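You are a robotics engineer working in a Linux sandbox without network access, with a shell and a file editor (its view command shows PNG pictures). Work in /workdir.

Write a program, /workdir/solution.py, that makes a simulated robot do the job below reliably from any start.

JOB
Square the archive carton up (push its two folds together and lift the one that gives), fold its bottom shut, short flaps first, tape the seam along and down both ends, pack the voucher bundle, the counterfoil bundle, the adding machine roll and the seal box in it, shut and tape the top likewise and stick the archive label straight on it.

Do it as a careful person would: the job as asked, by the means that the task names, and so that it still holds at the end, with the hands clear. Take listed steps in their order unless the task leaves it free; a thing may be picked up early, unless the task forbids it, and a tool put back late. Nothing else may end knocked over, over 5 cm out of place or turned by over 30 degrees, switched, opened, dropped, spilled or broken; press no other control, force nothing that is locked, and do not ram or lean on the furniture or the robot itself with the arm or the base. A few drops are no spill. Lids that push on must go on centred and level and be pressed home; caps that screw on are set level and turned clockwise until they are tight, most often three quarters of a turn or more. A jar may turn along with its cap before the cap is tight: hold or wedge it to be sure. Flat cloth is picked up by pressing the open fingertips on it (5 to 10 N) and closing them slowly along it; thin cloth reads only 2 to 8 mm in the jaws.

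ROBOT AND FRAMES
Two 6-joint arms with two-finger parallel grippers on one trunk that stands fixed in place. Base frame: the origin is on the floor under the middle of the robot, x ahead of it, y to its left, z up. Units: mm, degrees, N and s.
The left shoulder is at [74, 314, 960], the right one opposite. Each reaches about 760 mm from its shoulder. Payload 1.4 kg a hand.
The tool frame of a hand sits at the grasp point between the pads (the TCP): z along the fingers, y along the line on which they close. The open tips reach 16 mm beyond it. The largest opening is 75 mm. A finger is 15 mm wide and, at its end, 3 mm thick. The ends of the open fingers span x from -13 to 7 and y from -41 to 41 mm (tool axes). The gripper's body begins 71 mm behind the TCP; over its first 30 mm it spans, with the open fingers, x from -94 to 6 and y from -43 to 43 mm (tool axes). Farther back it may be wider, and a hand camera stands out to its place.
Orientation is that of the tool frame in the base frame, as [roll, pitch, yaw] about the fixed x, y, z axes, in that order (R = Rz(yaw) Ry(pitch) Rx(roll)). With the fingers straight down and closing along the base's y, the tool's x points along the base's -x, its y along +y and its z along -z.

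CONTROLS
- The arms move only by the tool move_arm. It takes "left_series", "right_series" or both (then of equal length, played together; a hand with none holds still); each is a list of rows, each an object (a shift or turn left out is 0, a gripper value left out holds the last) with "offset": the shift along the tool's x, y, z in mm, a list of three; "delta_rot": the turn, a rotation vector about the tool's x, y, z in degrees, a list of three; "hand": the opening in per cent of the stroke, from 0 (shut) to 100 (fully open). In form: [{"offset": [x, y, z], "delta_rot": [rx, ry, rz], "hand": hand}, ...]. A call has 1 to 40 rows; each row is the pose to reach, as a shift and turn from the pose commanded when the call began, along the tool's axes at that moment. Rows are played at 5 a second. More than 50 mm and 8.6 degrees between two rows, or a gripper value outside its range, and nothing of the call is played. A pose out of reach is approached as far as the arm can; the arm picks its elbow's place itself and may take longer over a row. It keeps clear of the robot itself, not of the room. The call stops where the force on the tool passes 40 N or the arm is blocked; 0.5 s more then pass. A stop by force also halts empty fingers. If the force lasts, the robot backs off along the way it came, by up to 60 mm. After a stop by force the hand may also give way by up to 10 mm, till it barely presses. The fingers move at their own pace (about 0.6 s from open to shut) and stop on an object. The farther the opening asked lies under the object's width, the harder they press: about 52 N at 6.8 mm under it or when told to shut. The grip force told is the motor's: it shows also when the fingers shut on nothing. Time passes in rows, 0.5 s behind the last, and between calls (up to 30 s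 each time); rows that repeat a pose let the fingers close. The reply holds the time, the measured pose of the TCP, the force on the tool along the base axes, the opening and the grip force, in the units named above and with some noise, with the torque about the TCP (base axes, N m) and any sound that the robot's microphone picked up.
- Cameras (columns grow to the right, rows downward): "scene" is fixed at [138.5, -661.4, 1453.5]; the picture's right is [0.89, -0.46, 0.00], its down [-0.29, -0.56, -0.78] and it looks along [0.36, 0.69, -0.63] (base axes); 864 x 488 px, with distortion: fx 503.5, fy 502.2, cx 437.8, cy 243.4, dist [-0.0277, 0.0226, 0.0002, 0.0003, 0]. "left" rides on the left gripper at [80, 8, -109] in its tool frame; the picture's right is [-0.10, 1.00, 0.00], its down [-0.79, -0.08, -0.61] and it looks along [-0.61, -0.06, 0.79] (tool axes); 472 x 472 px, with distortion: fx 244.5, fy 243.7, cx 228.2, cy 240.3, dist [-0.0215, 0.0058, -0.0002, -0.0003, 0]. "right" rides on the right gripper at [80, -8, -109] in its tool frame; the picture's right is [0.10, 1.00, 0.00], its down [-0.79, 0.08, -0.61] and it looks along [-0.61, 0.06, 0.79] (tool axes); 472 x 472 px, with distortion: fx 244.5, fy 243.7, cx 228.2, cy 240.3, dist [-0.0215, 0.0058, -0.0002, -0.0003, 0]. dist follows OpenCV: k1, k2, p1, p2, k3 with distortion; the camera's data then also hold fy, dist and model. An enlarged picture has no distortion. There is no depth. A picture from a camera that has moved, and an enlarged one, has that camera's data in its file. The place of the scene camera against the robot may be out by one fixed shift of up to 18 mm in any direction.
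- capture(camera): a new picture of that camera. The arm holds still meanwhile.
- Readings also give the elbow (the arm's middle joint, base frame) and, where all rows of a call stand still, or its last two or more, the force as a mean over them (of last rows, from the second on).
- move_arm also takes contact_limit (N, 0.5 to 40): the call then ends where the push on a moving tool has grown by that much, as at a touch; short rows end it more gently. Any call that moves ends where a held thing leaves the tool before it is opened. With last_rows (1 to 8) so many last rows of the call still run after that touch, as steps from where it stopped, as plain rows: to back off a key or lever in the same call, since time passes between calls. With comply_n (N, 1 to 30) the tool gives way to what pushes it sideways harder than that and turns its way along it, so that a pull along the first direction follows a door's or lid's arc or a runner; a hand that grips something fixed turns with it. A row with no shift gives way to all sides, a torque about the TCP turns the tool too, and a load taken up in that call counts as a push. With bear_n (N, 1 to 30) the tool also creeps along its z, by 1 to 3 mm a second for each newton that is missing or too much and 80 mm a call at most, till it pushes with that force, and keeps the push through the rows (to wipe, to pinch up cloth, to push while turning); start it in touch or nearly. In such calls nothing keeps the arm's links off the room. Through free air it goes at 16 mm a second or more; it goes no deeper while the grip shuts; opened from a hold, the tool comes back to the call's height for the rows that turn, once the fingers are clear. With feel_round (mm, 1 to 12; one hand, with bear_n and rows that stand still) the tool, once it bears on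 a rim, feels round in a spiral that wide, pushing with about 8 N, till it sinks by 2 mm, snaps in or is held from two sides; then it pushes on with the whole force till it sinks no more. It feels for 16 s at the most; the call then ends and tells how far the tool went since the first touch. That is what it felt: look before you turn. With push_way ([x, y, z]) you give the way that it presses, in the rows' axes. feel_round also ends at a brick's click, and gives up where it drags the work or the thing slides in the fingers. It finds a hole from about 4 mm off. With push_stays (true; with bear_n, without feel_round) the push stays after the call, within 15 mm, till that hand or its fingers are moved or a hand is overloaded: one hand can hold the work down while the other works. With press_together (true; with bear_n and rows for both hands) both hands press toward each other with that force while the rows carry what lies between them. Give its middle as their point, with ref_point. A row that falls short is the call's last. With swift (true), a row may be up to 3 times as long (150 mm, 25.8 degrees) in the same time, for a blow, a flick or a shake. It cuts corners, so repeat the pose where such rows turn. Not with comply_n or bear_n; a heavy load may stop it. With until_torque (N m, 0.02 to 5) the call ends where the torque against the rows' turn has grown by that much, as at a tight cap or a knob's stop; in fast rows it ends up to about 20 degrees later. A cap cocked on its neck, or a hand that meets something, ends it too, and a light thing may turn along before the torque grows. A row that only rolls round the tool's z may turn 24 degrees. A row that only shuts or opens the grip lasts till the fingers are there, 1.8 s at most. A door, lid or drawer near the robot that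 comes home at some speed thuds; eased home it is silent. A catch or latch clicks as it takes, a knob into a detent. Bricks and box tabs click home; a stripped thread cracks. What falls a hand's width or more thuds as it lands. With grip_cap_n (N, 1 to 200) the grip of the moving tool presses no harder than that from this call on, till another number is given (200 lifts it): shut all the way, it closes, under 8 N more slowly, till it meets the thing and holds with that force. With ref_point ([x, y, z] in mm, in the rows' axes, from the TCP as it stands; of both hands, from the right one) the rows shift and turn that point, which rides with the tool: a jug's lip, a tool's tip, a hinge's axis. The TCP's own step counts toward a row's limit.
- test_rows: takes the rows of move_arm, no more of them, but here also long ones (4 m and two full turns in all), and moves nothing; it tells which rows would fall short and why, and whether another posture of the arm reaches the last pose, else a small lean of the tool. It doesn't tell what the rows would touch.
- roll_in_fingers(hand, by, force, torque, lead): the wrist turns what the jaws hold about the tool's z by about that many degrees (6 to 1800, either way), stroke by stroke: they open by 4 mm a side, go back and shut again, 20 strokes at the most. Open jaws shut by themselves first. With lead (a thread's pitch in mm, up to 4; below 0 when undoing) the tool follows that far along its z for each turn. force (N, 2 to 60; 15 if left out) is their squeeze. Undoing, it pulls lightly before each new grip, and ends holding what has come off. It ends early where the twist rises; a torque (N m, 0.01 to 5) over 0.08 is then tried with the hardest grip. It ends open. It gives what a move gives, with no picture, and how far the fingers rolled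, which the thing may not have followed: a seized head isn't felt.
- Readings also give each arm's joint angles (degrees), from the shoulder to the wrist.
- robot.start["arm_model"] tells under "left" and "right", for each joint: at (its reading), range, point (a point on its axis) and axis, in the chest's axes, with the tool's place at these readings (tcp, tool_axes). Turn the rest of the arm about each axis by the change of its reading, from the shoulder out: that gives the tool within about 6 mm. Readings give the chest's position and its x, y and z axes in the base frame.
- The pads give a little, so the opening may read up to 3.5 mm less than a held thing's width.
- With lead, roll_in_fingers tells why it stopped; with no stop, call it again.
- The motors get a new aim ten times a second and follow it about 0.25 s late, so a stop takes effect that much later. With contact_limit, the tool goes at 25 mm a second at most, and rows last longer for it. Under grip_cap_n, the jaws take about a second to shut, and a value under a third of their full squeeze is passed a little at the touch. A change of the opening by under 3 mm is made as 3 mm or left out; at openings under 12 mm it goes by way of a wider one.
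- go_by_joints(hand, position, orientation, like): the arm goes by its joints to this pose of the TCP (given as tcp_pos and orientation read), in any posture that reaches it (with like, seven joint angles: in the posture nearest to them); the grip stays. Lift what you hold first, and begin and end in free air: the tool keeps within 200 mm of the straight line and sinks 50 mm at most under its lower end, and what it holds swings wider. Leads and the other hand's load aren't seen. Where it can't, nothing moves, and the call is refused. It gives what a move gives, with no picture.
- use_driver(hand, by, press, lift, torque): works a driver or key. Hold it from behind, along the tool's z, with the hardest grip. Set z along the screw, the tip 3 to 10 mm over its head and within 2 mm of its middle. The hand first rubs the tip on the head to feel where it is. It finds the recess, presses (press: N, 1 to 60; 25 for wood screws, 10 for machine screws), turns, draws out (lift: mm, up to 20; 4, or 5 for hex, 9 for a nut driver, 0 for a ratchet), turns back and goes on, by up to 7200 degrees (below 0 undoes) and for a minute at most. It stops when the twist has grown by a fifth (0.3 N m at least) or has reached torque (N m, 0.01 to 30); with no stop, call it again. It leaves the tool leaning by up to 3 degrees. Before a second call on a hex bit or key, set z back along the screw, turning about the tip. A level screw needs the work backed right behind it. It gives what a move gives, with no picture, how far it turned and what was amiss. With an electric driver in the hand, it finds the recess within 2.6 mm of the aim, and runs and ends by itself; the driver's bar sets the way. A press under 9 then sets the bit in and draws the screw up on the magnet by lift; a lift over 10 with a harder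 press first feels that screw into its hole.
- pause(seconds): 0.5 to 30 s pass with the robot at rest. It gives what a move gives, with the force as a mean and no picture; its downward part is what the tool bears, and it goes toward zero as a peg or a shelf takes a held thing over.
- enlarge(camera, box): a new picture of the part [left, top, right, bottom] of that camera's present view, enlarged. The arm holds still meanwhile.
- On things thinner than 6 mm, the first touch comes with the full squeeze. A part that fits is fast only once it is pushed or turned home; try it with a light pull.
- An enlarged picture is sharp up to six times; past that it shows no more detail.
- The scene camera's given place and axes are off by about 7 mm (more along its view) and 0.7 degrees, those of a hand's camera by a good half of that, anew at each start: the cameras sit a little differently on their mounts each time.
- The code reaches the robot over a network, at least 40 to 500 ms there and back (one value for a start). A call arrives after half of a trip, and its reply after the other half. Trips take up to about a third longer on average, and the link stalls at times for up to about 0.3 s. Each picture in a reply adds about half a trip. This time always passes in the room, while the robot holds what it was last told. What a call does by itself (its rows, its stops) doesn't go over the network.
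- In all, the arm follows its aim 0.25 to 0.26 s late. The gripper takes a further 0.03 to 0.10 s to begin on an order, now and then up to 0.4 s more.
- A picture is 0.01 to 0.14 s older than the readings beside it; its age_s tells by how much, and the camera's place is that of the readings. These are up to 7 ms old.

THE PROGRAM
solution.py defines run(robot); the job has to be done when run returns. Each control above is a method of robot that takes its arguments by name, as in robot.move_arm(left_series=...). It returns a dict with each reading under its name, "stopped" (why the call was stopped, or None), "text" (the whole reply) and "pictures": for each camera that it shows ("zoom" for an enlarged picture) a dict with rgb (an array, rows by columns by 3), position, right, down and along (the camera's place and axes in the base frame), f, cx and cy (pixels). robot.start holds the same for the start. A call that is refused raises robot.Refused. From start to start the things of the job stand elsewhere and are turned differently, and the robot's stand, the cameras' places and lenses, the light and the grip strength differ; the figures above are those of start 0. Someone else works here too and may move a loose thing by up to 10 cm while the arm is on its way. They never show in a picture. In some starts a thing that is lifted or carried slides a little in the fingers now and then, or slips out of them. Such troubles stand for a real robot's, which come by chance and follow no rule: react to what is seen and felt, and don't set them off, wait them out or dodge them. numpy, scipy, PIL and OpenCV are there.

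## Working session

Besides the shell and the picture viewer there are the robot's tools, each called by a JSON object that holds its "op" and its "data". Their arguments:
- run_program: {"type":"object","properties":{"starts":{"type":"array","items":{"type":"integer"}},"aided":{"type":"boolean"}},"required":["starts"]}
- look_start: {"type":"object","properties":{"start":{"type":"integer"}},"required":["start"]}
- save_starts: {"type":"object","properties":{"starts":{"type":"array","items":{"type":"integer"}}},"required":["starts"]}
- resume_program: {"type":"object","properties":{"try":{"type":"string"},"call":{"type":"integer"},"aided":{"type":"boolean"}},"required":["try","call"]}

Start 0 reads:
time: 0.0
left_tcp_pos: [226.2, 502.0, 977.0]
left_orientation: [179.3, -0.1, -179.7]
left_wrist_force: [0.4, -0.5, 0.6]
left_wrist_torque: [0.0, -0.01, 0.0]
left_opening: 75.0
left_finger_force: 0.1
left_joint angles: [-43.6, 3.9, 0.0, 101.3, 74.4, 90.5, -43.3]
left_elbow: [88.0, 326.1, 1222.9]
right_tcp_pos: [266.2, -54.9, 977.6]
right_orientation: [-179.6, -0.6, -179.9]
right_wrist_force: [0.2, -0.4, 0.1]
right_wrist_torque: [-0.01, -0.01, 0.0]
right_opening: 75.0
right_finger_force: 0.1
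right_joint angles: [44.4, 17.8, 0.0, 84.5, 78.3, 89.9, 44.3]
right_elbow: [132.1, -228.9, 1211.0]
chest position: [-0.1, -0.1, 960.1]
chest axes: [[1.0, -0.0002, 0.0], [0.0002, 1.0, 0.0], [0.0, 0.0, 1.0]]
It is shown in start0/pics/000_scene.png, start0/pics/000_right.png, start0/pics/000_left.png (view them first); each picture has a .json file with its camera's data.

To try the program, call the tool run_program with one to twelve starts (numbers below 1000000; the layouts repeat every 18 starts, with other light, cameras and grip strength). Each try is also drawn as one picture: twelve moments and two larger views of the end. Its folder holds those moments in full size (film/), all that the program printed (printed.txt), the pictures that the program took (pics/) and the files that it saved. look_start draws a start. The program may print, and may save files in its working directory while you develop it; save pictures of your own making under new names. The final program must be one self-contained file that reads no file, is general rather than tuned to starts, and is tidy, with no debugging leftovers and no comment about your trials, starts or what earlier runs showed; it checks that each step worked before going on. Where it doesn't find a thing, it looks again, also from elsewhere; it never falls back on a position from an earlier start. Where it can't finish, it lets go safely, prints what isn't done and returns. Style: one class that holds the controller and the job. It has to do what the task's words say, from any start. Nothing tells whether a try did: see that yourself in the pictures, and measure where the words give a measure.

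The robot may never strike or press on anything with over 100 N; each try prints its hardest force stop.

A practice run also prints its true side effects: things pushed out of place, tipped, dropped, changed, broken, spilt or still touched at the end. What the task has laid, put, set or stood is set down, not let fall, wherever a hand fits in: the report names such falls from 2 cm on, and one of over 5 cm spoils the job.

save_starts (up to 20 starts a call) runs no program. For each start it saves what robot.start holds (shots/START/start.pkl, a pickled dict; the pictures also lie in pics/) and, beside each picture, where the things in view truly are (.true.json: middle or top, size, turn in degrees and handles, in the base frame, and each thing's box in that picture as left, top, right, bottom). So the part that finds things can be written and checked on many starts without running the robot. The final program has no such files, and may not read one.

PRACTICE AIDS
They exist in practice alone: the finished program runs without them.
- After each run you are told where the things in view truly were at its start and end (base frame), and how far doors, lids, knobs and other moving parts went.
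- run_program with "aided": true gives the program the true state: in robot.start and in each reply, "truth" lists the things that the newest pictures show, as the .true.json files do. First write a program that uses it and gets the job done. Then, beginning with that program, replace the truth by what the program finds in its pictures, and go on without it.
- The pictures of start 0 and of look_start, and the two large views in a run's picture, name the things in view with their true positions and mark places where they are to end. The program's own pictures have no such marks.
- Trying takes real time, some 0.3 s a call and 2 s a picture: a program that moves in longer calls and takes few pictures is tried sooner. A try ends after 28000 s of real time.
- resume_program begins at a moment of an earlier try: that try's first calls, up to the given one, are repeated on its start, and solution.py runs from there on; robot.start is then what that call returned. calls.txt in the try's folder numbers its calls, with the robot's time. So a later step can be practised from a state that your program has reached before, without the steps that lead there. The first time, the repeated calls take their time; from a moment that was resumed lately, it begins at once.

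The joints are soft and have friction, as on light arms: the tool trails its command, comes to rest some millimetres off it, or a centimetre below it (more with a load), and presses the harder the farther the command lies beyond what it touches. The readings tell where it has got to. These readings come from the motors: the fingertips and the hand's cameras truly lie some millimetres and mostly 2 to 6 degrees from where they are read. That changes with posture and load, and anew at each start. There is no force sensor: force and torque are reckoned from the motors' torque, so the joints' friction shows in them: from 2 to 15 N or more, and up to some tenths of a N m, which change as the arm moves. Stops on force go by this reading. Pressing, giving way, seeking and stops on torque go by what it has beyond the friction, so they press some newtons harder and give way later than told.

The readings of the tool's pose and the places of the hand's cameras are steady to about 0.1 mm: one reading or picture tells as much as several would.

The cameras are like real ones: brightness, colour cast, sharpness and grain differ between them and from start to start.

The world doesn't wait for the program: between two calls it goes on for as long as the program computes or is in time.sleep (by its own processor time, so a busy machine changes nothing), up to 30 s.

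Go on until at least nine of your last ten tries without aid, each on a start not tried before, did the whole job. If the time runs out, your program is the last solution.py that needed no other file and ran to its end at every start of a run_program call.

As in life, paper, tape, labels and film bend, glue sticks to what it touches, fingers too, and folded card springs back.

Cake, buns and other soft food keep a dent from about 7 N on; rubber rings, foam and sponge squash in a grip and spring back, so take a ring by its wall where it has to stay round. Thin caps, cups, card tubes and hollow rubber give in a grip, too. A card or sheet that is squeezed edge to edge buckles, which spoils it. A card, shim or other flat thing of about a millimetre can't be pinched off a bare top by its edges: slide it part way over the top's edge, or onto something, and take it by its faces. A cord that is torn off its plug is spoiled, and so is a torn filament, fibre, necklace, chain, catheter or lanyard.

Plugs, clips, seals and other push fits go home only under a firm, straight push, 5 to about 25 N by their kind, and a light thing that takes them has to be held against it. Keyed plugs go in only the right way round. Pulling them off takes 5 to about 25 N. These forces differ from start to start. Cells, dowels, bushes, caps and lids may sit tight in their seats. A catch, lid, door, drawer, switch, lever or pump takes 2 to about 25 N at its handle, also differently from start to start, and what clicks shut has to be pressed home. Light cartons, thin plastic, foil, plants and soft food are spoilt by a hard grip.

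```bash
cd /workdir; ls -laR . | head -50; nproc; free -g; python3 -c "import sys; print(sys.version)"; python3 -c "import numpy, scipy, cv2, PIL; print(numpy.__version__, scipy.__version__, cv2.__version__, PIL.__version__)"
```

```text
.:
total 16
drwxr-xr-x  4 agent agent 4096 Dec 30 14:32 .
drwxr-xr-x 22 root  root  4096 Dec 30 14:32 ..
drwxr-xr-x  2 agent agent 4096 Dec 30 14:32 pics
drwxr-xr-x  3 agent agent 4096 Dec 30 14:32 start0

./pics:
total 8
drwxr-xr-x 2 agent agent 4096 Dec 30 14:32 .
drwxr-xr-x 4 agent agent 4096 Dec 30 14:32 ..

./start0:
total 12
drwxr-xr-x 3 agent agent 4096 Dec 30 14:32 .
drwxr-xr-x 4 agent agent 4096 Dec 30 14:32 ..
drwxr-xr-x 2 agent agent 4096 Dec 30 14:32 pics

./start0/pics:
total 1288
drwxr-xr-x 2 agent agent   4096 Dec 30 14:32 .
drwxr-xr-x 3 agent agent   4096 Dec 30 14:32 ..
-rw-r--r-- 1 agent agent    275 Jan  1  1970 000_left.json
-rw-r--r-- 1 agent agent 299043 Jan  1  1970 000_left.png
-rw-r--r-- 1 agent agent    276 Jan  1  1970 000_right.json
-rw-r--r-- 1 agent agent 350785 Jan  1  1970 000_right.png
-rw-r--r-- 1 agent agent    273 Jan  1  1970 000_scene.json
-rw-r--r-- 1 agent agent 639789 Jan  1  1970 000_scene.png
2
               total        used        free      shared  buff/cache   available
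Mem:               3           0           3           0           0           3
Swap:              0           0           0
3.13.15 (main, Aug  5 2026, 12:25:43) [GCC 15.3.0]
2.3.5 1.16.1 4.12.0 12.3.0
```

View /workdir/start0/pics/000_scene.png

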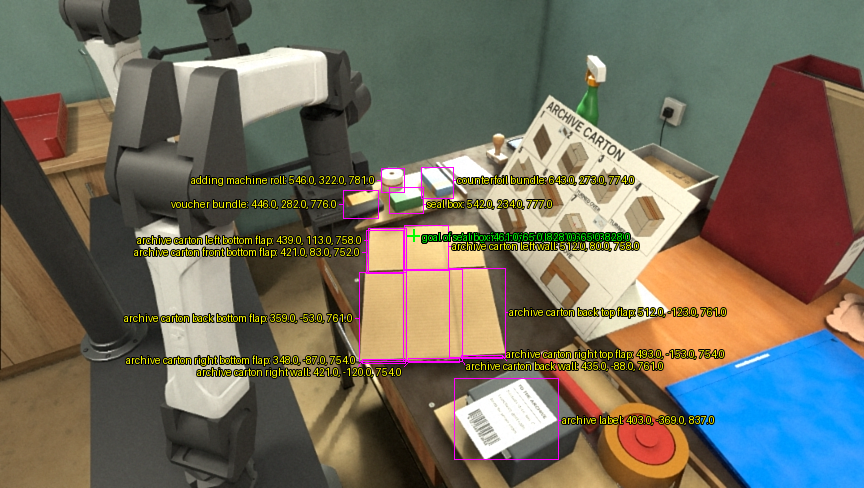

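View /workdir/start0/pics/000_right.png

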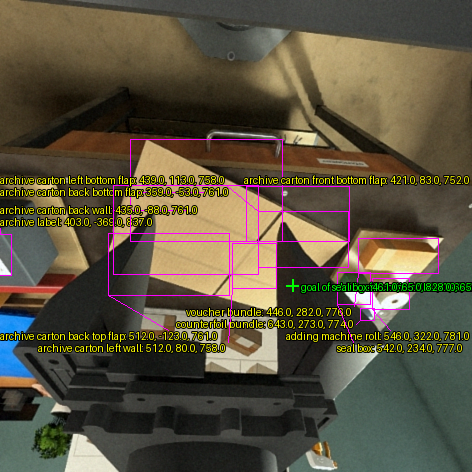

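View /workdir/start0/pics/000_left.png

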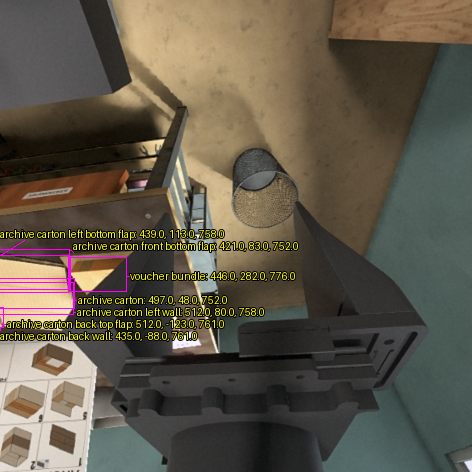

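{"op": "save_starts", "data": {"starts": [0,1,2,3,4,5,6,7,8,9,10,11,12,13,14,15,16,17]}}

```text
shots/0: start.pkl, pics/000_scene.true.json, pics/000_right.true.json, pics/000_left.true.json
shots/1: start.pkl, pics/000_scene.true.json, pics/000_right.true.json, pics/000_left.true.json
shots/2: start.pkl, pics/000_scene.true.json, pics/000_right.true.json, pics/000_left.true.json
shots/3: start.pkl, pics/000_scene.true.json, pics/000_right.true.json, pics/000_left.true.json
shots/4: start.pkl, pics/000_scene.true.json, pics/000_right.true.json, pics/000_left.true.json
shots/5: start.pkl, pics/000_scene.true.json, pics/000_right.true.json, pics/000_left.true.json
shots/6: start.pkl, pics/000_scene.true.json, pics/000_right.true.json, pics/000_left.true.json
shots/7: start.pkl, pics/000_scene.true.json, pics/000_right.true.json, pics/000_left.true.json
shots/8: start.pkl, pics/000_scene.true.json, pics/000_right.true.json, pics/000_left.true.json
shots/9: start.pkl, pics/000_scene.true.json, pics/000_right.true.json, pics/000_left.true.json
shots/10: start.pkl, pics/000_scene.true.json, pics/000_right.true.json, pics/000_left.true.json
shots/11: start.pkl, pics/000_scene.true.json, pics/000_right.true.json, pics/000_left.true.json
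shots/12: start.pkl, pics/000_scene.true.json, pics/000_right.true.json, pics/000_left.true.json
shots/13: start.pkl, pics/000_scene.true.json, pics/000_right.true.json, pics/000_left.true.json
shots/14: start.pkl, pics/000_scene.true.json, pics/000_right.true.json, pics/000_left.true.json
shots/15: start.pkl, pics/000_scene.true.json, pics/000_right.true.json, pics/000_left.true.json
shots/16: start.pkl, pics/000_scene.true.json, pics/000_right.true.json, pics/000_left.true.json
shots/17: start.pkl, pics/000_scene.true.json, pics/000_right.true.json, pics/000_left.true.json
```

```bash
cd /workdir; cat start0/pics/*.json; ls -R shots | head -40
```

```text
{"position": [146.6, 508.1, 1086.3], "right": [0.0924, 0.9957, 0.0105], "down": [0.788, -0.0796, 0.6105], "along": [0.6087, -0.0482, -0.792], "f": 244.5, "cx": 228.2, "cy": 240.3, "fy": 243.7, "dist": [-0.0215, 0.0058, -0.0002, -0.0003, 0], "model": "radial", "age_s": 0.018}{"position": [187.6, -61.6, 1088.0], "right": [-0.0996, 0.995, -0.0063], "down": [0.7922, 0.0831, 0.6046], "along": [0.6022, 0.0552, -0.7965], "f": 244.5, "cx": 228.2, "cy": 240.3, "fy": 243.7, "dist": [-0.0215, 0.0058, -0.0002, -0.0003, 0], "model": "radial", "age_s": 0.024}{"position": [138.5, -661.4, 1453.5], "right": [0.8866, -0.4625, 0.0], "down": [-0.2921, -0.56, -0.7753], "along": [0.3586, 0.6874, -0.6316], "f": 503.5, "cx": 437.8, "cy": 243.4, "fy": 502.2, "dist": [-0.0277, 0.0226, 0.0002, 0.0003, 0], "model": "radial", "age_s": 0.087}shots:
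0
1
10
11
12
13
14
15
16
17
2
3
4
5
6
7
8
9

shots/0:
pics
start.pkl

shots/0/pics:
000_left.json
000_left.png
000_left.true.json
000_right.json
000_right.png
000_right.true.json
000_scene.json
000_scene.png
000_scene.true.json

shots/1:
pics
start.pkl

shots/1/pics:
```

```bash
cd /workdir; python3 -c "
import json,pickle
d=json.load(open('shots/0/pics/000_scene.true.json'))
print(type(d))
for x in (d if isinstance(d,list) else d.items()): print(x)
s=pickle.load(open('shots/0/start.pkl','rb'))
for k,v in s.items():
    if k!='pictures': print(k,':',v)
for k,v in s['pictures'].items(): print(k,{a:(b if a!='rgb' else b.shape) for a,b in v.items()})
"
```

```text
<class 'dict'>
('time_s', 0.0)
('things', [{'name': 'archive carton', 'centre': [497.0, 48.0, 752.0], 'size': [220.0, 91.0, 4.0], 'yaw': -114.0, 'tilt': 0, 'foot_top_z': [750.0, 753.0]}, {'name': 'voucher bundle', 'centre': [446.0, 282.0, 776.0], 'size': [112.0, 50.0, 28.0], 'yaw': -93.0, 'tilt': 0, 'foot_top_z': [762.0, 790.0], 'box': [343, 190, 378, 218]}, {'name': 'archive carton inside', 'top': [461.0, 65.0, 828.0], 'size': [208.0, 138.0], 'yaw': -114.0}, {'name': 'counterfoil bundle', 'centre': [643.0, 273.0, 774.0], 'size': [96.0, 44.0, 24.0], 'yaw': -93.0, 'tilt': 0, 'foot_top_z': [762.0, 786.0], 'box': [421, 167, 453, 198]}, {'name': 'adding machine roll', 'centre': [546.0, 322.0, 781.0], 'size': [53.0, 53.0, 38.0], 'yaw': -93.0, 'tilt': 0, 'foot_top_z': [762.0, 800.0], 'box': [381, 168, 404, 192]}, {'name': 'seal box', 'centre': [542.0, 234.0, 777.0], 'size': [40.0, 70.0, 30.0], 'yaw': -93.0, 'tilt': 0, 'foot_top_z': [762.0, 792.0], 'box': [389, 187, 423, 213]}, {'name': 'archive label', 'centre': [403.0, -369.0, 837.0], 'size': [76.0, 114.0, 0.0], 'yaw': -90.0, 'tilt': 0, 'foot_top_z': [836.0, 838.0],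 'box': [454, 378, 558, 459]}, {'name': 'archive carton back bottom flap', 'centre': [359.0, -53.0, 761.0], 'handles': [[317.0, -73.0, 761.0]], 'moves': 'turns', 'axis': [-0.41, -0.91, 0.0], 'pivot': [394.0, -69.0, 761.0], 'now': 0.0, 'shut_open': [90.0, 0.0], 'box': [359, 272, 406, 361]}, {'name': 'archive carton right bottom flap', 'centre': [348.0, -87.0, 754.0], 'handles': [[331.0, -53.0, 754.0]], 'moves': 'turns', 'axis': [0.41, 0.91, -0.03], 'pivot': [383.0, -103.0, 754.0], 'now': -0.0, 'shut_open': [90.0, 0.0], 'box': [362, 359, 405, 363]}, {'name': 'archive carton back wall', 'centre': [435.0, -88.0, 761.0], 'moves': 'turns', 'axis': [-0.91, 0.41, 0.0], 'pivot': [390.0, -188.0, 759.0], 'now': 178.0, 'shut_open': [90.0, 0.0], 'box': [403, 269, 462, 361]}, {'name': 'archive carton right wall', 'centre': [421.0, -120.0, 754.0], 'moves': 'turns', 'axis': [-0.91, 0.41, 0.0], 'pivot': [452.0, -52.0, 753.0], 'now': 2.0, 'shut_open': [90.0, 0.0], 'box': [408, 358, 459, 362]}, {'name': 'archive carton front bottom flap', 'centre': [421.0, 83.0, 752.0], 'handles': [[409.0, 128.0, 752.0]], 'moves': 'turns', 'axis': [0.41, 0.91, 0.0], 'pivot': [456.0, 67.0, 752.0], 'now': 0.0, 'shut_open': [90.0, 0.0], 'box': [366, 230, 403, 273]}, {'name': 'archive carton left bottom flap', 'centre': [439.0, 113.0, 758.0], 'handles': [[402.0, 104.0, 759.0]], 'moves': 'turns', 'axis': [-0.41, -0.91, 0.03], 'pivot': [474.0, 98.0, 758.0], 'now': 0.0, 'shut_open': [90.0, 0.0], 'box': [368, 228, 406, 272]}, {'name': 'archive carton right top flap', 'centre': [493.0, -153.0, 754.0], 'handles': [[520.0, -165.0, 754.0]], 'moves': 'turns', 'axis': [-0.41, -0.91, 0.03], 'pivot': [459.0, -137.0, 754.0], 'now': -0.0, 'shut_open': [90.0, 0.0], 'box': [461, 355, 502, 358]}, {'name': 'archive carton back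 top flap', 'centre': [512.0, -123.0, 761.0], 'handles': [[539.0, -135.0, 761.0]], 'moves': 'turns', 'axis': [0.41, 0.91, 0.0], 'pivot': [477.0, -107.0, 761.0], 'now': 0.0, 'shut_open': [90.0, 0.0], 'box': [449, 268, 505, 357]}, {'name': 'archive carton left wall', 'centre': [512.0, 80.0, 758.0], 'moves': 'turns', 'axis': [-0.91, 0.41, 0.0], 'pivot': [481.0, 12.0, 759.0], 'now': 2.0, 'shut_open': [90.0, 0.0], 'box': [404, 225, 448, 270]}])
stopped : None
text : time: 0.0
left_tcp_pos: [226.2, 502.0, 977.0]
left_orientation: [179.3, -0.1, -179.7]
left_wrist_force: [0.4, -0.5, 0.6]
left_wrist_torque: [0.0, -0.01, 0.0]
left_opening: 75.0
left_finger_force: 0.1
left_joint angles: [-43.6, 3.9, 0.0, 101.3, 74.4, 90.5, -43.3]
left_elbow: [88.0, 326.1, 1222.9]
right_tcp_pos: [266.2, -54.9, 977.6]
right_orientation: [-179.6, -0.6, -179.9]
right_wrist_force: [0.2, -0.4, 0.1]
right_wrist_torque: [-0.01, -0.01, 0.0]
right_opening: 75.0
right_finger_force: 0.1
right_joint angles: [44.4, 17.8, 0.0, 84.5, 78.3, 89.9, 44.3]
right_elbow: [132.1, -228.9, 1211.0]
chest position: [-0.1, -0.1, 960.1]
chest axes: [[1.0, -0.0002, 0.0], [0.0002, 1.0, 0.0], [0.0, 0.0, 1.0]]
time : 0.0
left_tcp_pos : [226.2, 502.0, 977.0]
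left_orientation : [179.3, -0.1, -179.7]
left_wrist_force : [0.4, -0.5, 0.6]
left_wrist_torque : [0.0, -0.01, 0.0]
left_opening : 75.0
left_finger_force : 0.1
left_joint angles : [-43.6, 3.9, 0.0, 101.3, 74.4, 90.5, -43.3]
left_elbow : [88.0, 326.1, 1222.9]
right_tcp_pos : [266.2, -54.9, 977.6]
right_orientation : [-179.6, -0.6, -179.9]
right_wrist_force : [0.2, -0.4, 0.1]
right_wrist_torque : [-0.01, -0.01, 0.0]
right_opening : 75.0
right_finger_force : 0.1
right_joint angles : [44.4, 17.8, 0.0, 84.5, 78.3, 89.9, 44.3]
right_elbow : [132.1, -228.9, 1211.0]
chest position : [-0.1, -0.1, 960.1]
chest axes : [[1.0, -0.0002, 0.0], [0.0002, 1.0, 0.0], [0.0, 0.0, 1.0]]
arm_model : {'left': {'at': [-43.62, 3.88, 0.0, 101.3, 74.44, 90.55, -43.32], 'range': [[-148.0, 173.0], [-88.0, 118.0], [0.0, 0.0], [2.0, 175.0], [-88.0, 88.0], [2.0, 178.0], [-118.0, 118.0]], 'point': [[60.0, 300.0, -40.9], [74.5, 313.8, 0.0], [74.5, 313.8, 0.0], [87.4, 326.1, 263.4], [270.0, 500.1, 257.1], [298.9, 527.7, 183.4], [270.3, 500.8, 147.8]], 'axis': [[0.0, 0.0, -1.0], [-0.6898, 0.724, 0.0], [0.0, 0.0, 0.0], [-0.6898, 0.724, 0.0], [-0.6898, 0.724, 0.0], [0.724, 0.6898, 0.0065], [0.0018, -0.0114, 0.9999]], 'slides': [False, False, False, False, False, False, False], 'tcp': [226.0, 502.1, 16.9], 'tool_axes': [[-1.0, -0.0052, 0.0018], [-0.0052, 0.9999, 0.0114], [-0.0018, 0.0114, -0.9999]]}, 'right': {'at': [44.44, 17.83, 0.0, 84.53, 78.29, 89.88, 44.31], 'range': [[-148.0, 173.0], [-88.0, 118.0], [0.0, 0.0], [2.0, 175.0], [-88.0, 88.0], [2.0, 178.0], [-118.0, 118.0]], 'point': [[60.0, -300.0, -40.9], [74.3, -286.0, 0.0], [74.3, -286.0, 0.0], [132.0, -229.4, 251.3], [312.0, -52.8, 257.5], [339.7, -25.8, 183.0], [311.1, -53.7, 148.2]], 'axis': [[0.0, 0.0, 1.0], [-0.7001, 0.714, 0.0], [0.0, 0.0, 0.0], [-0.7001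, 0.714, 0.0], [-0.7001, 0.714, 0.0], [-0.714, -0.7001, 0.0113], [-0.0096, -0.0064, -0.9999]], 'slides': [False, False, False, False, False, False, False], 'tcp': [265.9, -54.6, 17.6], 'tool_axes': [[-1.0, -0.0021, 0.0096], [-0.0022, 1.0, -0.0064], [-0.0096, -0.0064, -0.9999]]}}
scene {'position': array([ 138.5, -661.4, 1453.5]), 'right': array([ 0.8866, -0.4625,  0.    ]), 'down': array([-0.2921, -0.56  , -0.7753]), 'along': array([ 0.3586,  0.6874, -0.6316]), 'f': 503.5, 'cx': 437.8, 'cy': 243.4, 'fy': 502.2, 'dist': array([-0.0277,  0.0226,  0.0002,  0.0003,  0.    ]), 'model': 'radial', 'age_s': 0.087, 'rgb': (488, 864, 3)}
right {'position': array([ 187.6,  -61.6, 1088. ]), 'right': array([-0.0996,  0.995 , -0.0063]), 'down': array([0.7922, 0.0831, 0.6046]), 'along': array([ 0.6022,  0.0552, -0.7965]), 'f': 244.5, 'cx': 228.2, 'cy': 240.3, 'fy': 243.7, 'dist': array([-0.0215,  0.0058, -0.0002, -0.0003,  0.    ]), 'model': 'radial', 'age_s': 0.024, 'rgb': (472, 472, 3)}
left {'position': array([ 146.6,  508.1, 1086.3]), 'right': array([0.0924, 0.9957, 0.0105]), 'down': array([ 0.788 , -0.0796,  0.6105]), 'along': array([ 0.6087, -0.0482, -0.792 ]), 'f': 244.5, 'cx': 228.2, 'cy': 240.3, 'fy': 243.7, 'dist': array([-0.0215,  0.0058, -0.0002, -0.0003,  0.    ]), 'model': 'radial', 'age_s': 0.018, 'rgb': (472, 472, 3)}
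```

View /workdir/shots/0/pics/000_scene.png

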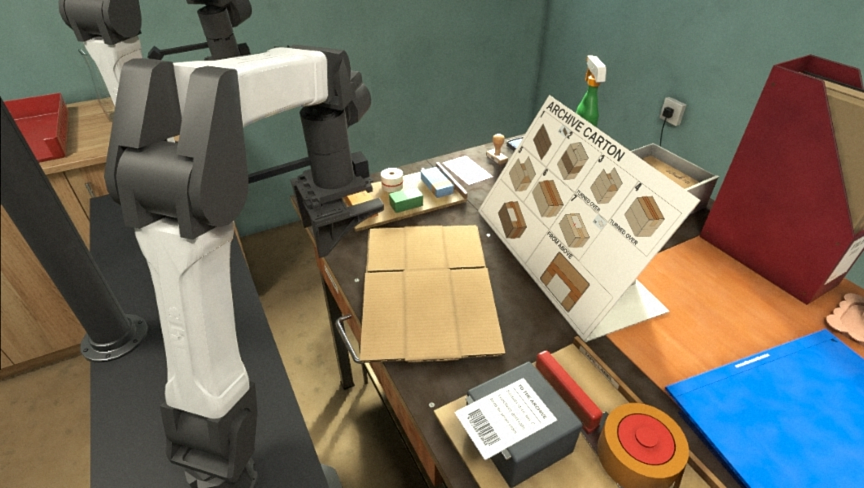

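```bash
cd /workdir; cat > solution.py <<'EOF'
import numpy as np, json
from PIL import Image
def run(robot):
    print(json.dumps(robot.start.get('truth'), default=str, indent=0).replace('\n',''))
    for i,box in enumerate([[470,85,710,345],[420,320,700,488],[330,130,520,250],[340,210,530,380],[495,100,640,220],[560,150,700,270],[480,190,630,335]]):
        r=robot.enlarge(camera='scene',box=box)
        print(r['text'])
        p=r['pictures']['zoom']
        print({a:(b if a!='rgb' else b.shape) for a,b in p.items()})
    print([m for m in dir(robot) if not m.startswith('_')])
EOF
python3 - <<'EOF'
from PIL import Image
W=Image.new('RGB',(864*3//2*1,488*6//2))
for i in range(18):
    im=Image.open(f'/workdir/shots/{i}/pics/000_scene.png').resize((432,244))
    W.paste(im,((i%3)*432,(i//3)*244))
W.save('/workdir/all_scenes.png')
EOF
```

```text
(no output)
```

{"op": "run_program", "data": {"starts": [0], "aided": true}}

```text
start 0: the program ran to its end; ended at 3 s after 7 calls; force stops 0; side effects: none; picture: runs/002_start0/film.png
truly, at the start (base frame, mm): archive carton middle [497.0, 48.0, 752.0], turned -114.0 degrees; voucher bundle middle [446.0, 282.0, 776.0], turned -93.0 degrees; archive carton inside top [461.0, 65.0, 828.0], turned -114.0 degrees; counterfoil bundle middle [643.0, 273.0, 774.0], turned -93.0 degrees; adding machine roll middle [546.0, 322.0, 781.0], turned -93.0 degrees; seal box middle [542.0, 234.0, 777.0], turned -93.0 degrees; archive label middle [403.0, -369.0, 837.0], turned -90.0 degrees; archive carton back bottom flap middle [359.0, -53.0, 761.0], turned to 0.0 degrees (shut 90.0, open 0.0); archive carton right bottom flap middle [348.0, -87.0, 754.0], turned to -0.0 degrees (shut 90.0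, open 0.0); archive carton back wall middle [435.0, -88.0, 761.0], turned to 178.0 degrees (shut 90.0, open 0.0); archive carton right wall middle [421.0, -120.0, 754.0], turned to 2.0 degrees (shut 90.0, open 0.0); archive carton front bottom flap middle [421.0, 83.0, 752.0], turned to 0.0 degrees (shut 90.0, open 0.0); archive carton left bottom flap middle [439.0, 113.0, 758.0], turned to 0.0 degrees (shut 90.0, open 0.0); archive carton right top flap middle [493.0, -153.0, 754.0], turned to -0.0 degrees (shut 90.0, open 0.0); archive carton back top flap middle [512.0, -123.0, 761.0], turned to 0.0 degrees (shut 90.0, open 0.0); archive carton left wall middle [512.0, 80.0, 758.0], turned to 2.0 degrees (shut 90.0, open 0.0)
truly, at the end (base frame, mm): archive carton middle [497.0, 48.0, 752.0], turned -114.0 degrees; voucher bundle middle [446.0, 282.0, 776.0], turned -93.0 degrees; archive carton inside top [461.0, 65.0, 828.0], turned -114.0 degrees; counterfoil bundle middle [643.0, 273.0, 774.0], turned -93.0 degrees; adding machine roll middle [546.0, 322.0, 781.0], turned -93.0 degrees; seal box middle [542.0, 234.0, 777.0], turned -93.0 degrees; archive label middle [403.0, -369.0, 837.0], turned -90.0 degrees; archive carton back bottom flap middle [359.0, -53.0, 761.0], turned to 0.0 degrees (shut 90.0, open 0.0); archive carton right bottom flap middle [348.0, -87.0, 754.0], turned to -0.0 degrees (shut 90.0, open 0.0); archive carton back wall middle [435.0, -88.0, 761.0], turned to 178.0 degrees (shut 90.0, open 0.0); archive carton right wall middle [421.0, -120.0, 754.0], turned to 2.0 degrees (shut 90.0, open 0.0); archive carton front bottom flap middle [421.0, 83.0, 752.0], turned to 0.0 degrees (shut 90.0, open 0.0); archive carton left bottom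 flap middle [439.0, 113.0, 758.0], turned to 0.0 degrees (shut 90.0, open 0.0); archive carton right top flap middle [493.0, -153.0, 754.0], turned to -0.0 degrees (shut 90.0, open 0.0); archive carton back top flap middle [512.0, -123.0, 761.0], turned to 0.0 degrees (shut 90.0, open 0.0); archive carton left wall middle [512.0, 80.0, 758.0], turned to 2.0 degrees (shut 90.0, open 0.0)
truly, parts that move: archive carton back bottom flap turns from 90 (shut) to 0 (open) degrees: 0 at the start, 0 to 0 on the way, 0 at the end; archive carton right bottom flap turns from 90 (shut) to 0 (open) degrees: -0 at the start, -0 to -0 on the way, -0 at the end; archive carton back wall turns from 90 (shut) to 0 (open) degrees: 178 at the start, 178 to 178 on the way, 178 at the end; archive carton right wall turns from 90 (shut) to 0 (open) degrees: 2 at the start, 2 to 2 on the way, 2 at the end; archive carton front bottom flap turns from 90 (shut) to 0 (open) degrees: 0 at the start, 0 to 0 on the way, 0 at the end; archive carton left bottom flap turns from 90 (shut) to 0 (open) degrees: 0 at the start, 0 to 0 on the way, 0 at the end; archive carton right top flap turns from 90 (shut) to 0 (open) degrees: -0 at the start, -0 to -0 on the way, -0 at the end; archive carton back top flap turns from 90 (shut) to 0 (open) degrees: 0 at the start, 0 to 0 on the way, 0 at the end
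 back top flap","centre": [512.0,-123.0,761.0],"handles": [[539.0,-135.0,761.0]],"moves": "turns","axis": [0.41,0.91,0.0],"pivot": [477.0,-107.0,761.0],"now": 0.0,"shut_open": [90.0,0.0]},{"name": "archive carton left wall","centre": [512.0,80.0,758.0],"moves": "turns","axis": [-0.91,0.41,0.0],"pivot": [481.0,12.0,759.0],"now": 2.0,"shut_open": [90.0,0.0]}]
1.85 times; it has an f, cx and cy of its own
{'position': array([ 138.5, -661.4, 1453.5]), 'right': array([ 0.8866, -0.4625,  0.    ]), 'down': array([-0.2921, -0.56  , -0.7753]), 'along': array([ 0.3586,  0.6874, -0.6316]), 'f': 932.8, 'cx': 148.1, 'cy': 296.4, 'age_s': 0.113, 'rgb': (486, 864, 3)}
2.86 times; it has an f, cx and cy of its own
{'position': array([ 138.5, -661.4, 1453.5]), 'right': array([ 0.8866, -0.4625,  0.    ]), 'down': array([-0.2921, -0.56  , -0.7753]), 'along': array([ 0.3586,  0.6874, -0.6316]), 'f': 1438.4, 'cx': 80.1, 'cy': -219.6, 'age_s': 0.075, 'rgb': (486, 864, 3)}
4.03 times; it has an f, cx and cy of its own
{'position': array([ 138.5, -661.4, 1453.5]), 'right': array([ 0.8866, -0.4625,  0.    ]), 'down': array([-0.2921, -0.56  , -0.7753]), 'along': array([ 0.3586,  0.6874, -0.6316]), 'f': 2030.0, 'cx': 483.8, 'cy': 459.6, 'age_s': 0.094, 'rgb': (486, 864, 3)}
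2.85 times; it has an f, cx and cy of its own
{'position': array([ 138.5, -661.4, 1453.5]), 'right': array([ 0.8866, -0.4625,  0.    ]), 'down': array([-0.2921, -0.56  , -0.7753]), 'along': array([ 0.3586,  0.6874, -0.6316]), 'f': 1433.6, 'cx': 439.9, 'cy': 95.3, 'age_s': 0.102, 'rgb': (486, 864, 3)}
4.02 times; it has an f, cx and cy of its own
{'position': array([ 138.5, -661.4, 1453.5]), 'right': array([ 0.8866, -0.4625,  0.    ]), 'down': array([-0.2921, -0.56  , -0.7753]), 'along': array([ 0.3586,  0.6874, -0.6316]), 'f': 2021.8, 'cx': -91.1, 'cy': 580.5, 'age_s': 0.121, 'rgb': (486, 864, 3)}
4.02 times; it has an f, cx and cy of its own
{'position': array([ 138.5, -661.4, 1453.5]), 'right': array([ 0.8866, -0.4625,  0.    ]), 'down': array([-0.2921, -0.56  , -0.7753]), 'along': array([ 0.3586,  0.6874, -0.6316]), 'f': 2023.1, 'cx': -343.9, 'cy': 378.5, 'age_s': 0.072, 'rgb': (486, 864, 3)}
3.33 times; it has an f, cx and cy of its own
{'position': array([ 138.5, -661.4, 1453.5]), 'right': array([ 0.8866, -0.4625,  0.    ]), 'down': array([-0.2921, -0.56  , -0.7753]), 'along': array([ 0.3586,  0.6874, -0.6316]), 'f': 1677.6, 'cx': 40.3, 'cy': 179.1, 'age_s': 0.091, 'rgb': (486, 864, 3)}
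['Refused', 'start']
```

View /workdir/all_scenes.png

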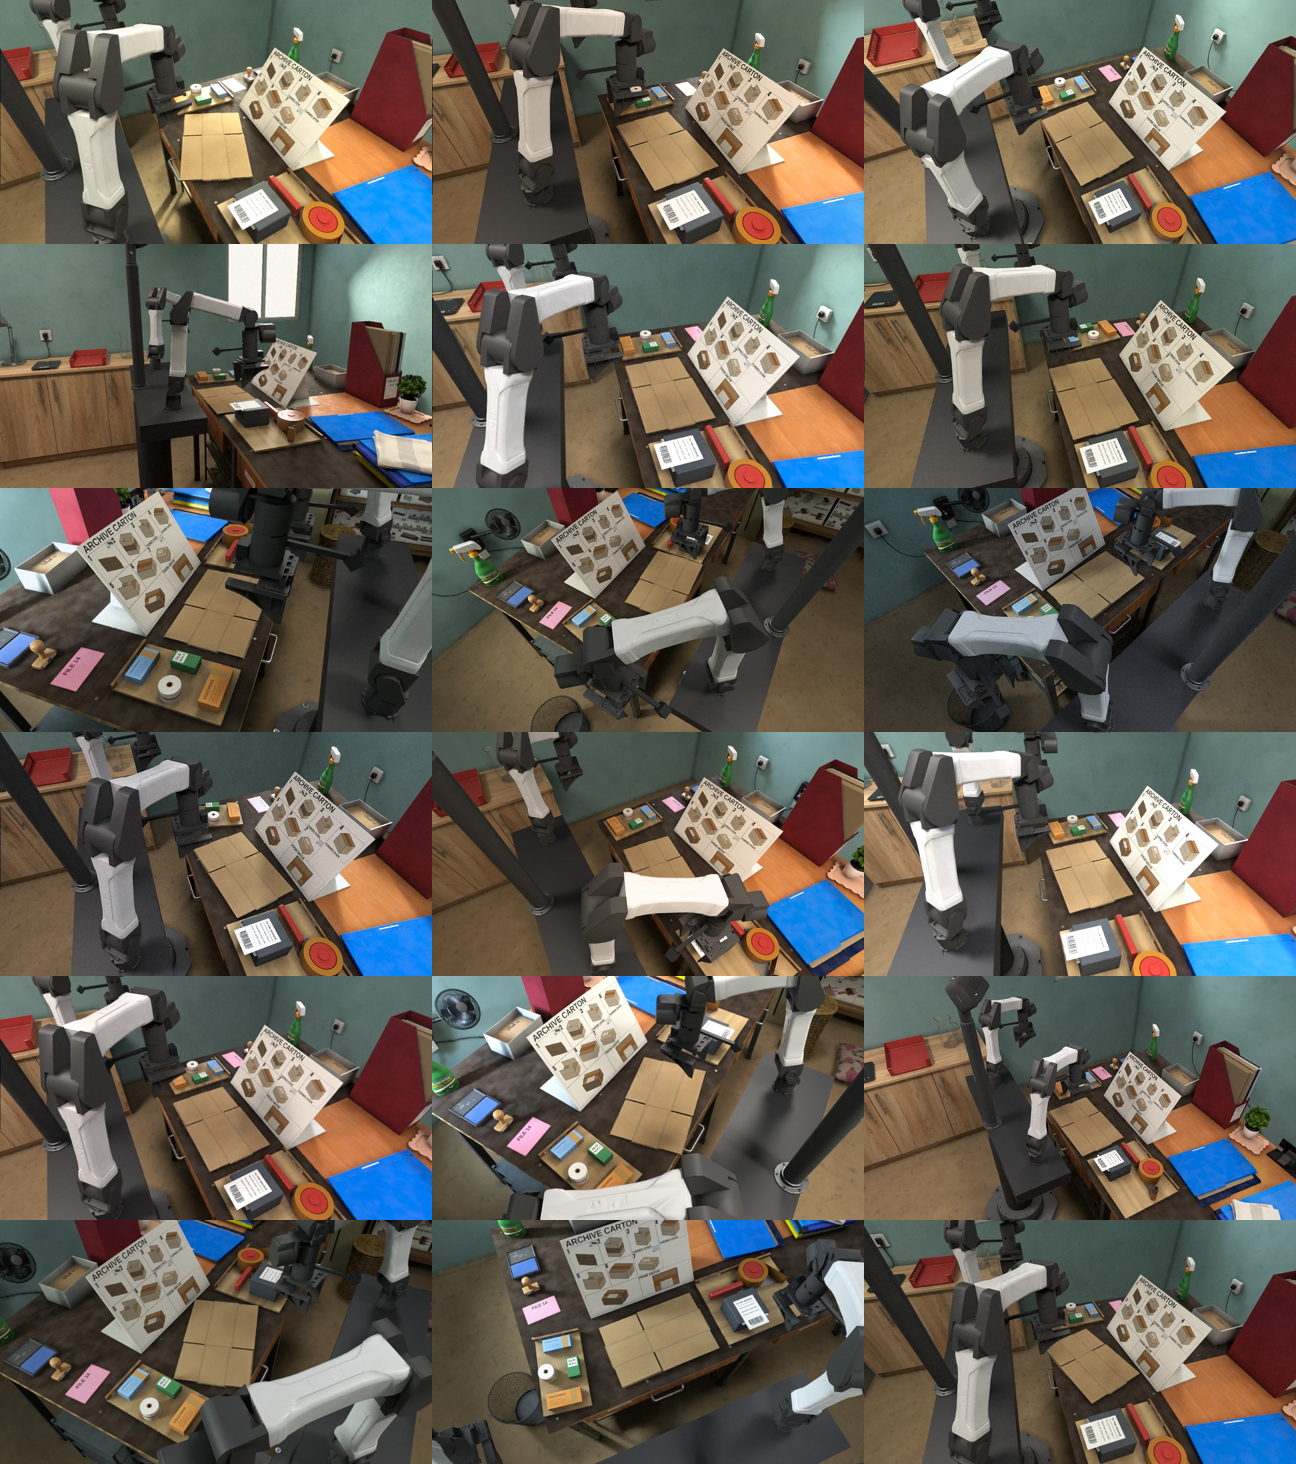

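```bash
cd /workdir; ls -R runs/002_start0; cat runs/002_start0/calls.txt; head -c 1500 runs/002_start0/printed.txt
```

```text
runs/002_start0:
calls.txt
film
film.png
pics
printed.txt
solution.py

runs/002_start0/film:
00_0s.png
01_0s.png
02_0s.png
03_0s.png
04_0s.png
05_0s.png
06_3s.png
07_3s.png
08_3s.png
09_3s.png
10_3s.png
11_3s.png

runs/002_start0/pics:
000_left.json
000_left.png
000_right.json
000_right.png
000_scene.json
000_scene.png
001_zoom.json
001_zoom.png
002_zoom.json
002_zoom.png
003_zoom.json
003_zoom.png
004_zoom.json
004_zoom.png
005_zoom.json
005_zoom.png
006_zoom.json
006_zoom.png
007_zoom.json
007_zoom.png
1 0.2 s enlarge
2 0.6 s enlarge
3 1.0 s enlarge
4 1.4 s enlarge
5 1.8 s enlarge
6 2.3 s enlarge
7 2.7 s enlarge
[{"name": "archive carton","centre": [497.0,48.0,752.0],"size": [220.0,91.0,4.0],"yaw": -114.0,"tilt": 0,"foot_top_z": [750.0,753.0]},{"name": "voucher bundle","centre": [446.0,282.0,776.0],"size": [112.0,50.0,28.0],"yaw": -93.0,"tilt": 0,"foot_top_z": [762.0,790.0]},{"name": "archive carton inside","top": [461.0,65.0,828.0],"size": [208.0,138.0],"yaw": -114.0},{"name": "counterfoil bundle","centre": [643.0,273.0,774.0],"size": [96.0,44.0,24.0],"yaw": -93.0,"tilt": 0,"foot_top_z": [762.0,786.0]},{"name": "adding machine roll","centre": [546.0,322.0,781.0],"size": [53.0,53.0,38.0],"yaw": -93.0,"tilt": 0,"foot_top_z": [762.0,800.0]},{"name": "seal box","centre": [542.0,234.0,777.0],"size": [40.0,70.0,30.0],"yaw": -93.0,"tilt": 0,"foot_top_z": [762.0,792.0]},{"name": "archive label","centre": [403.0,-369.0,837.0],"size": [76.0,114.0,0.0],"yaw": -90.0,"tilt": 0,"foot_top_z": [836.0,838.0]},{"name": "archive carton back bottom flap","centre": [359.0,-53.0,761.0],"handles": [[317.0,-73.0,761.0]],"moves": "turns","axis": [-0.41,-0.91,0.0],"pivot":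 [394.0,-69.0,761.0],"now": 0.0,"shut_open": [90.0,0.0]},{"name": "archive carton right bottom flap","centre": [348.0,-87.0,754.0],"handles": [[331.0,-53.0,754.0]],"moves": "turns","axis": [0.41,0.91,-0.03],"pivot": [383.0,-103.0,754.0],"now": -0.0,"shut_open": [90.0,0.0]},{"name": "archive carton back wall","centre": [435.0,-88.0,761.0],"moves": "turns","axis": [-0.91,0.41,0.0],"pivot": [390.0,-188.0,759.0],"now": 178.0,"shut_open": [90.0,
```

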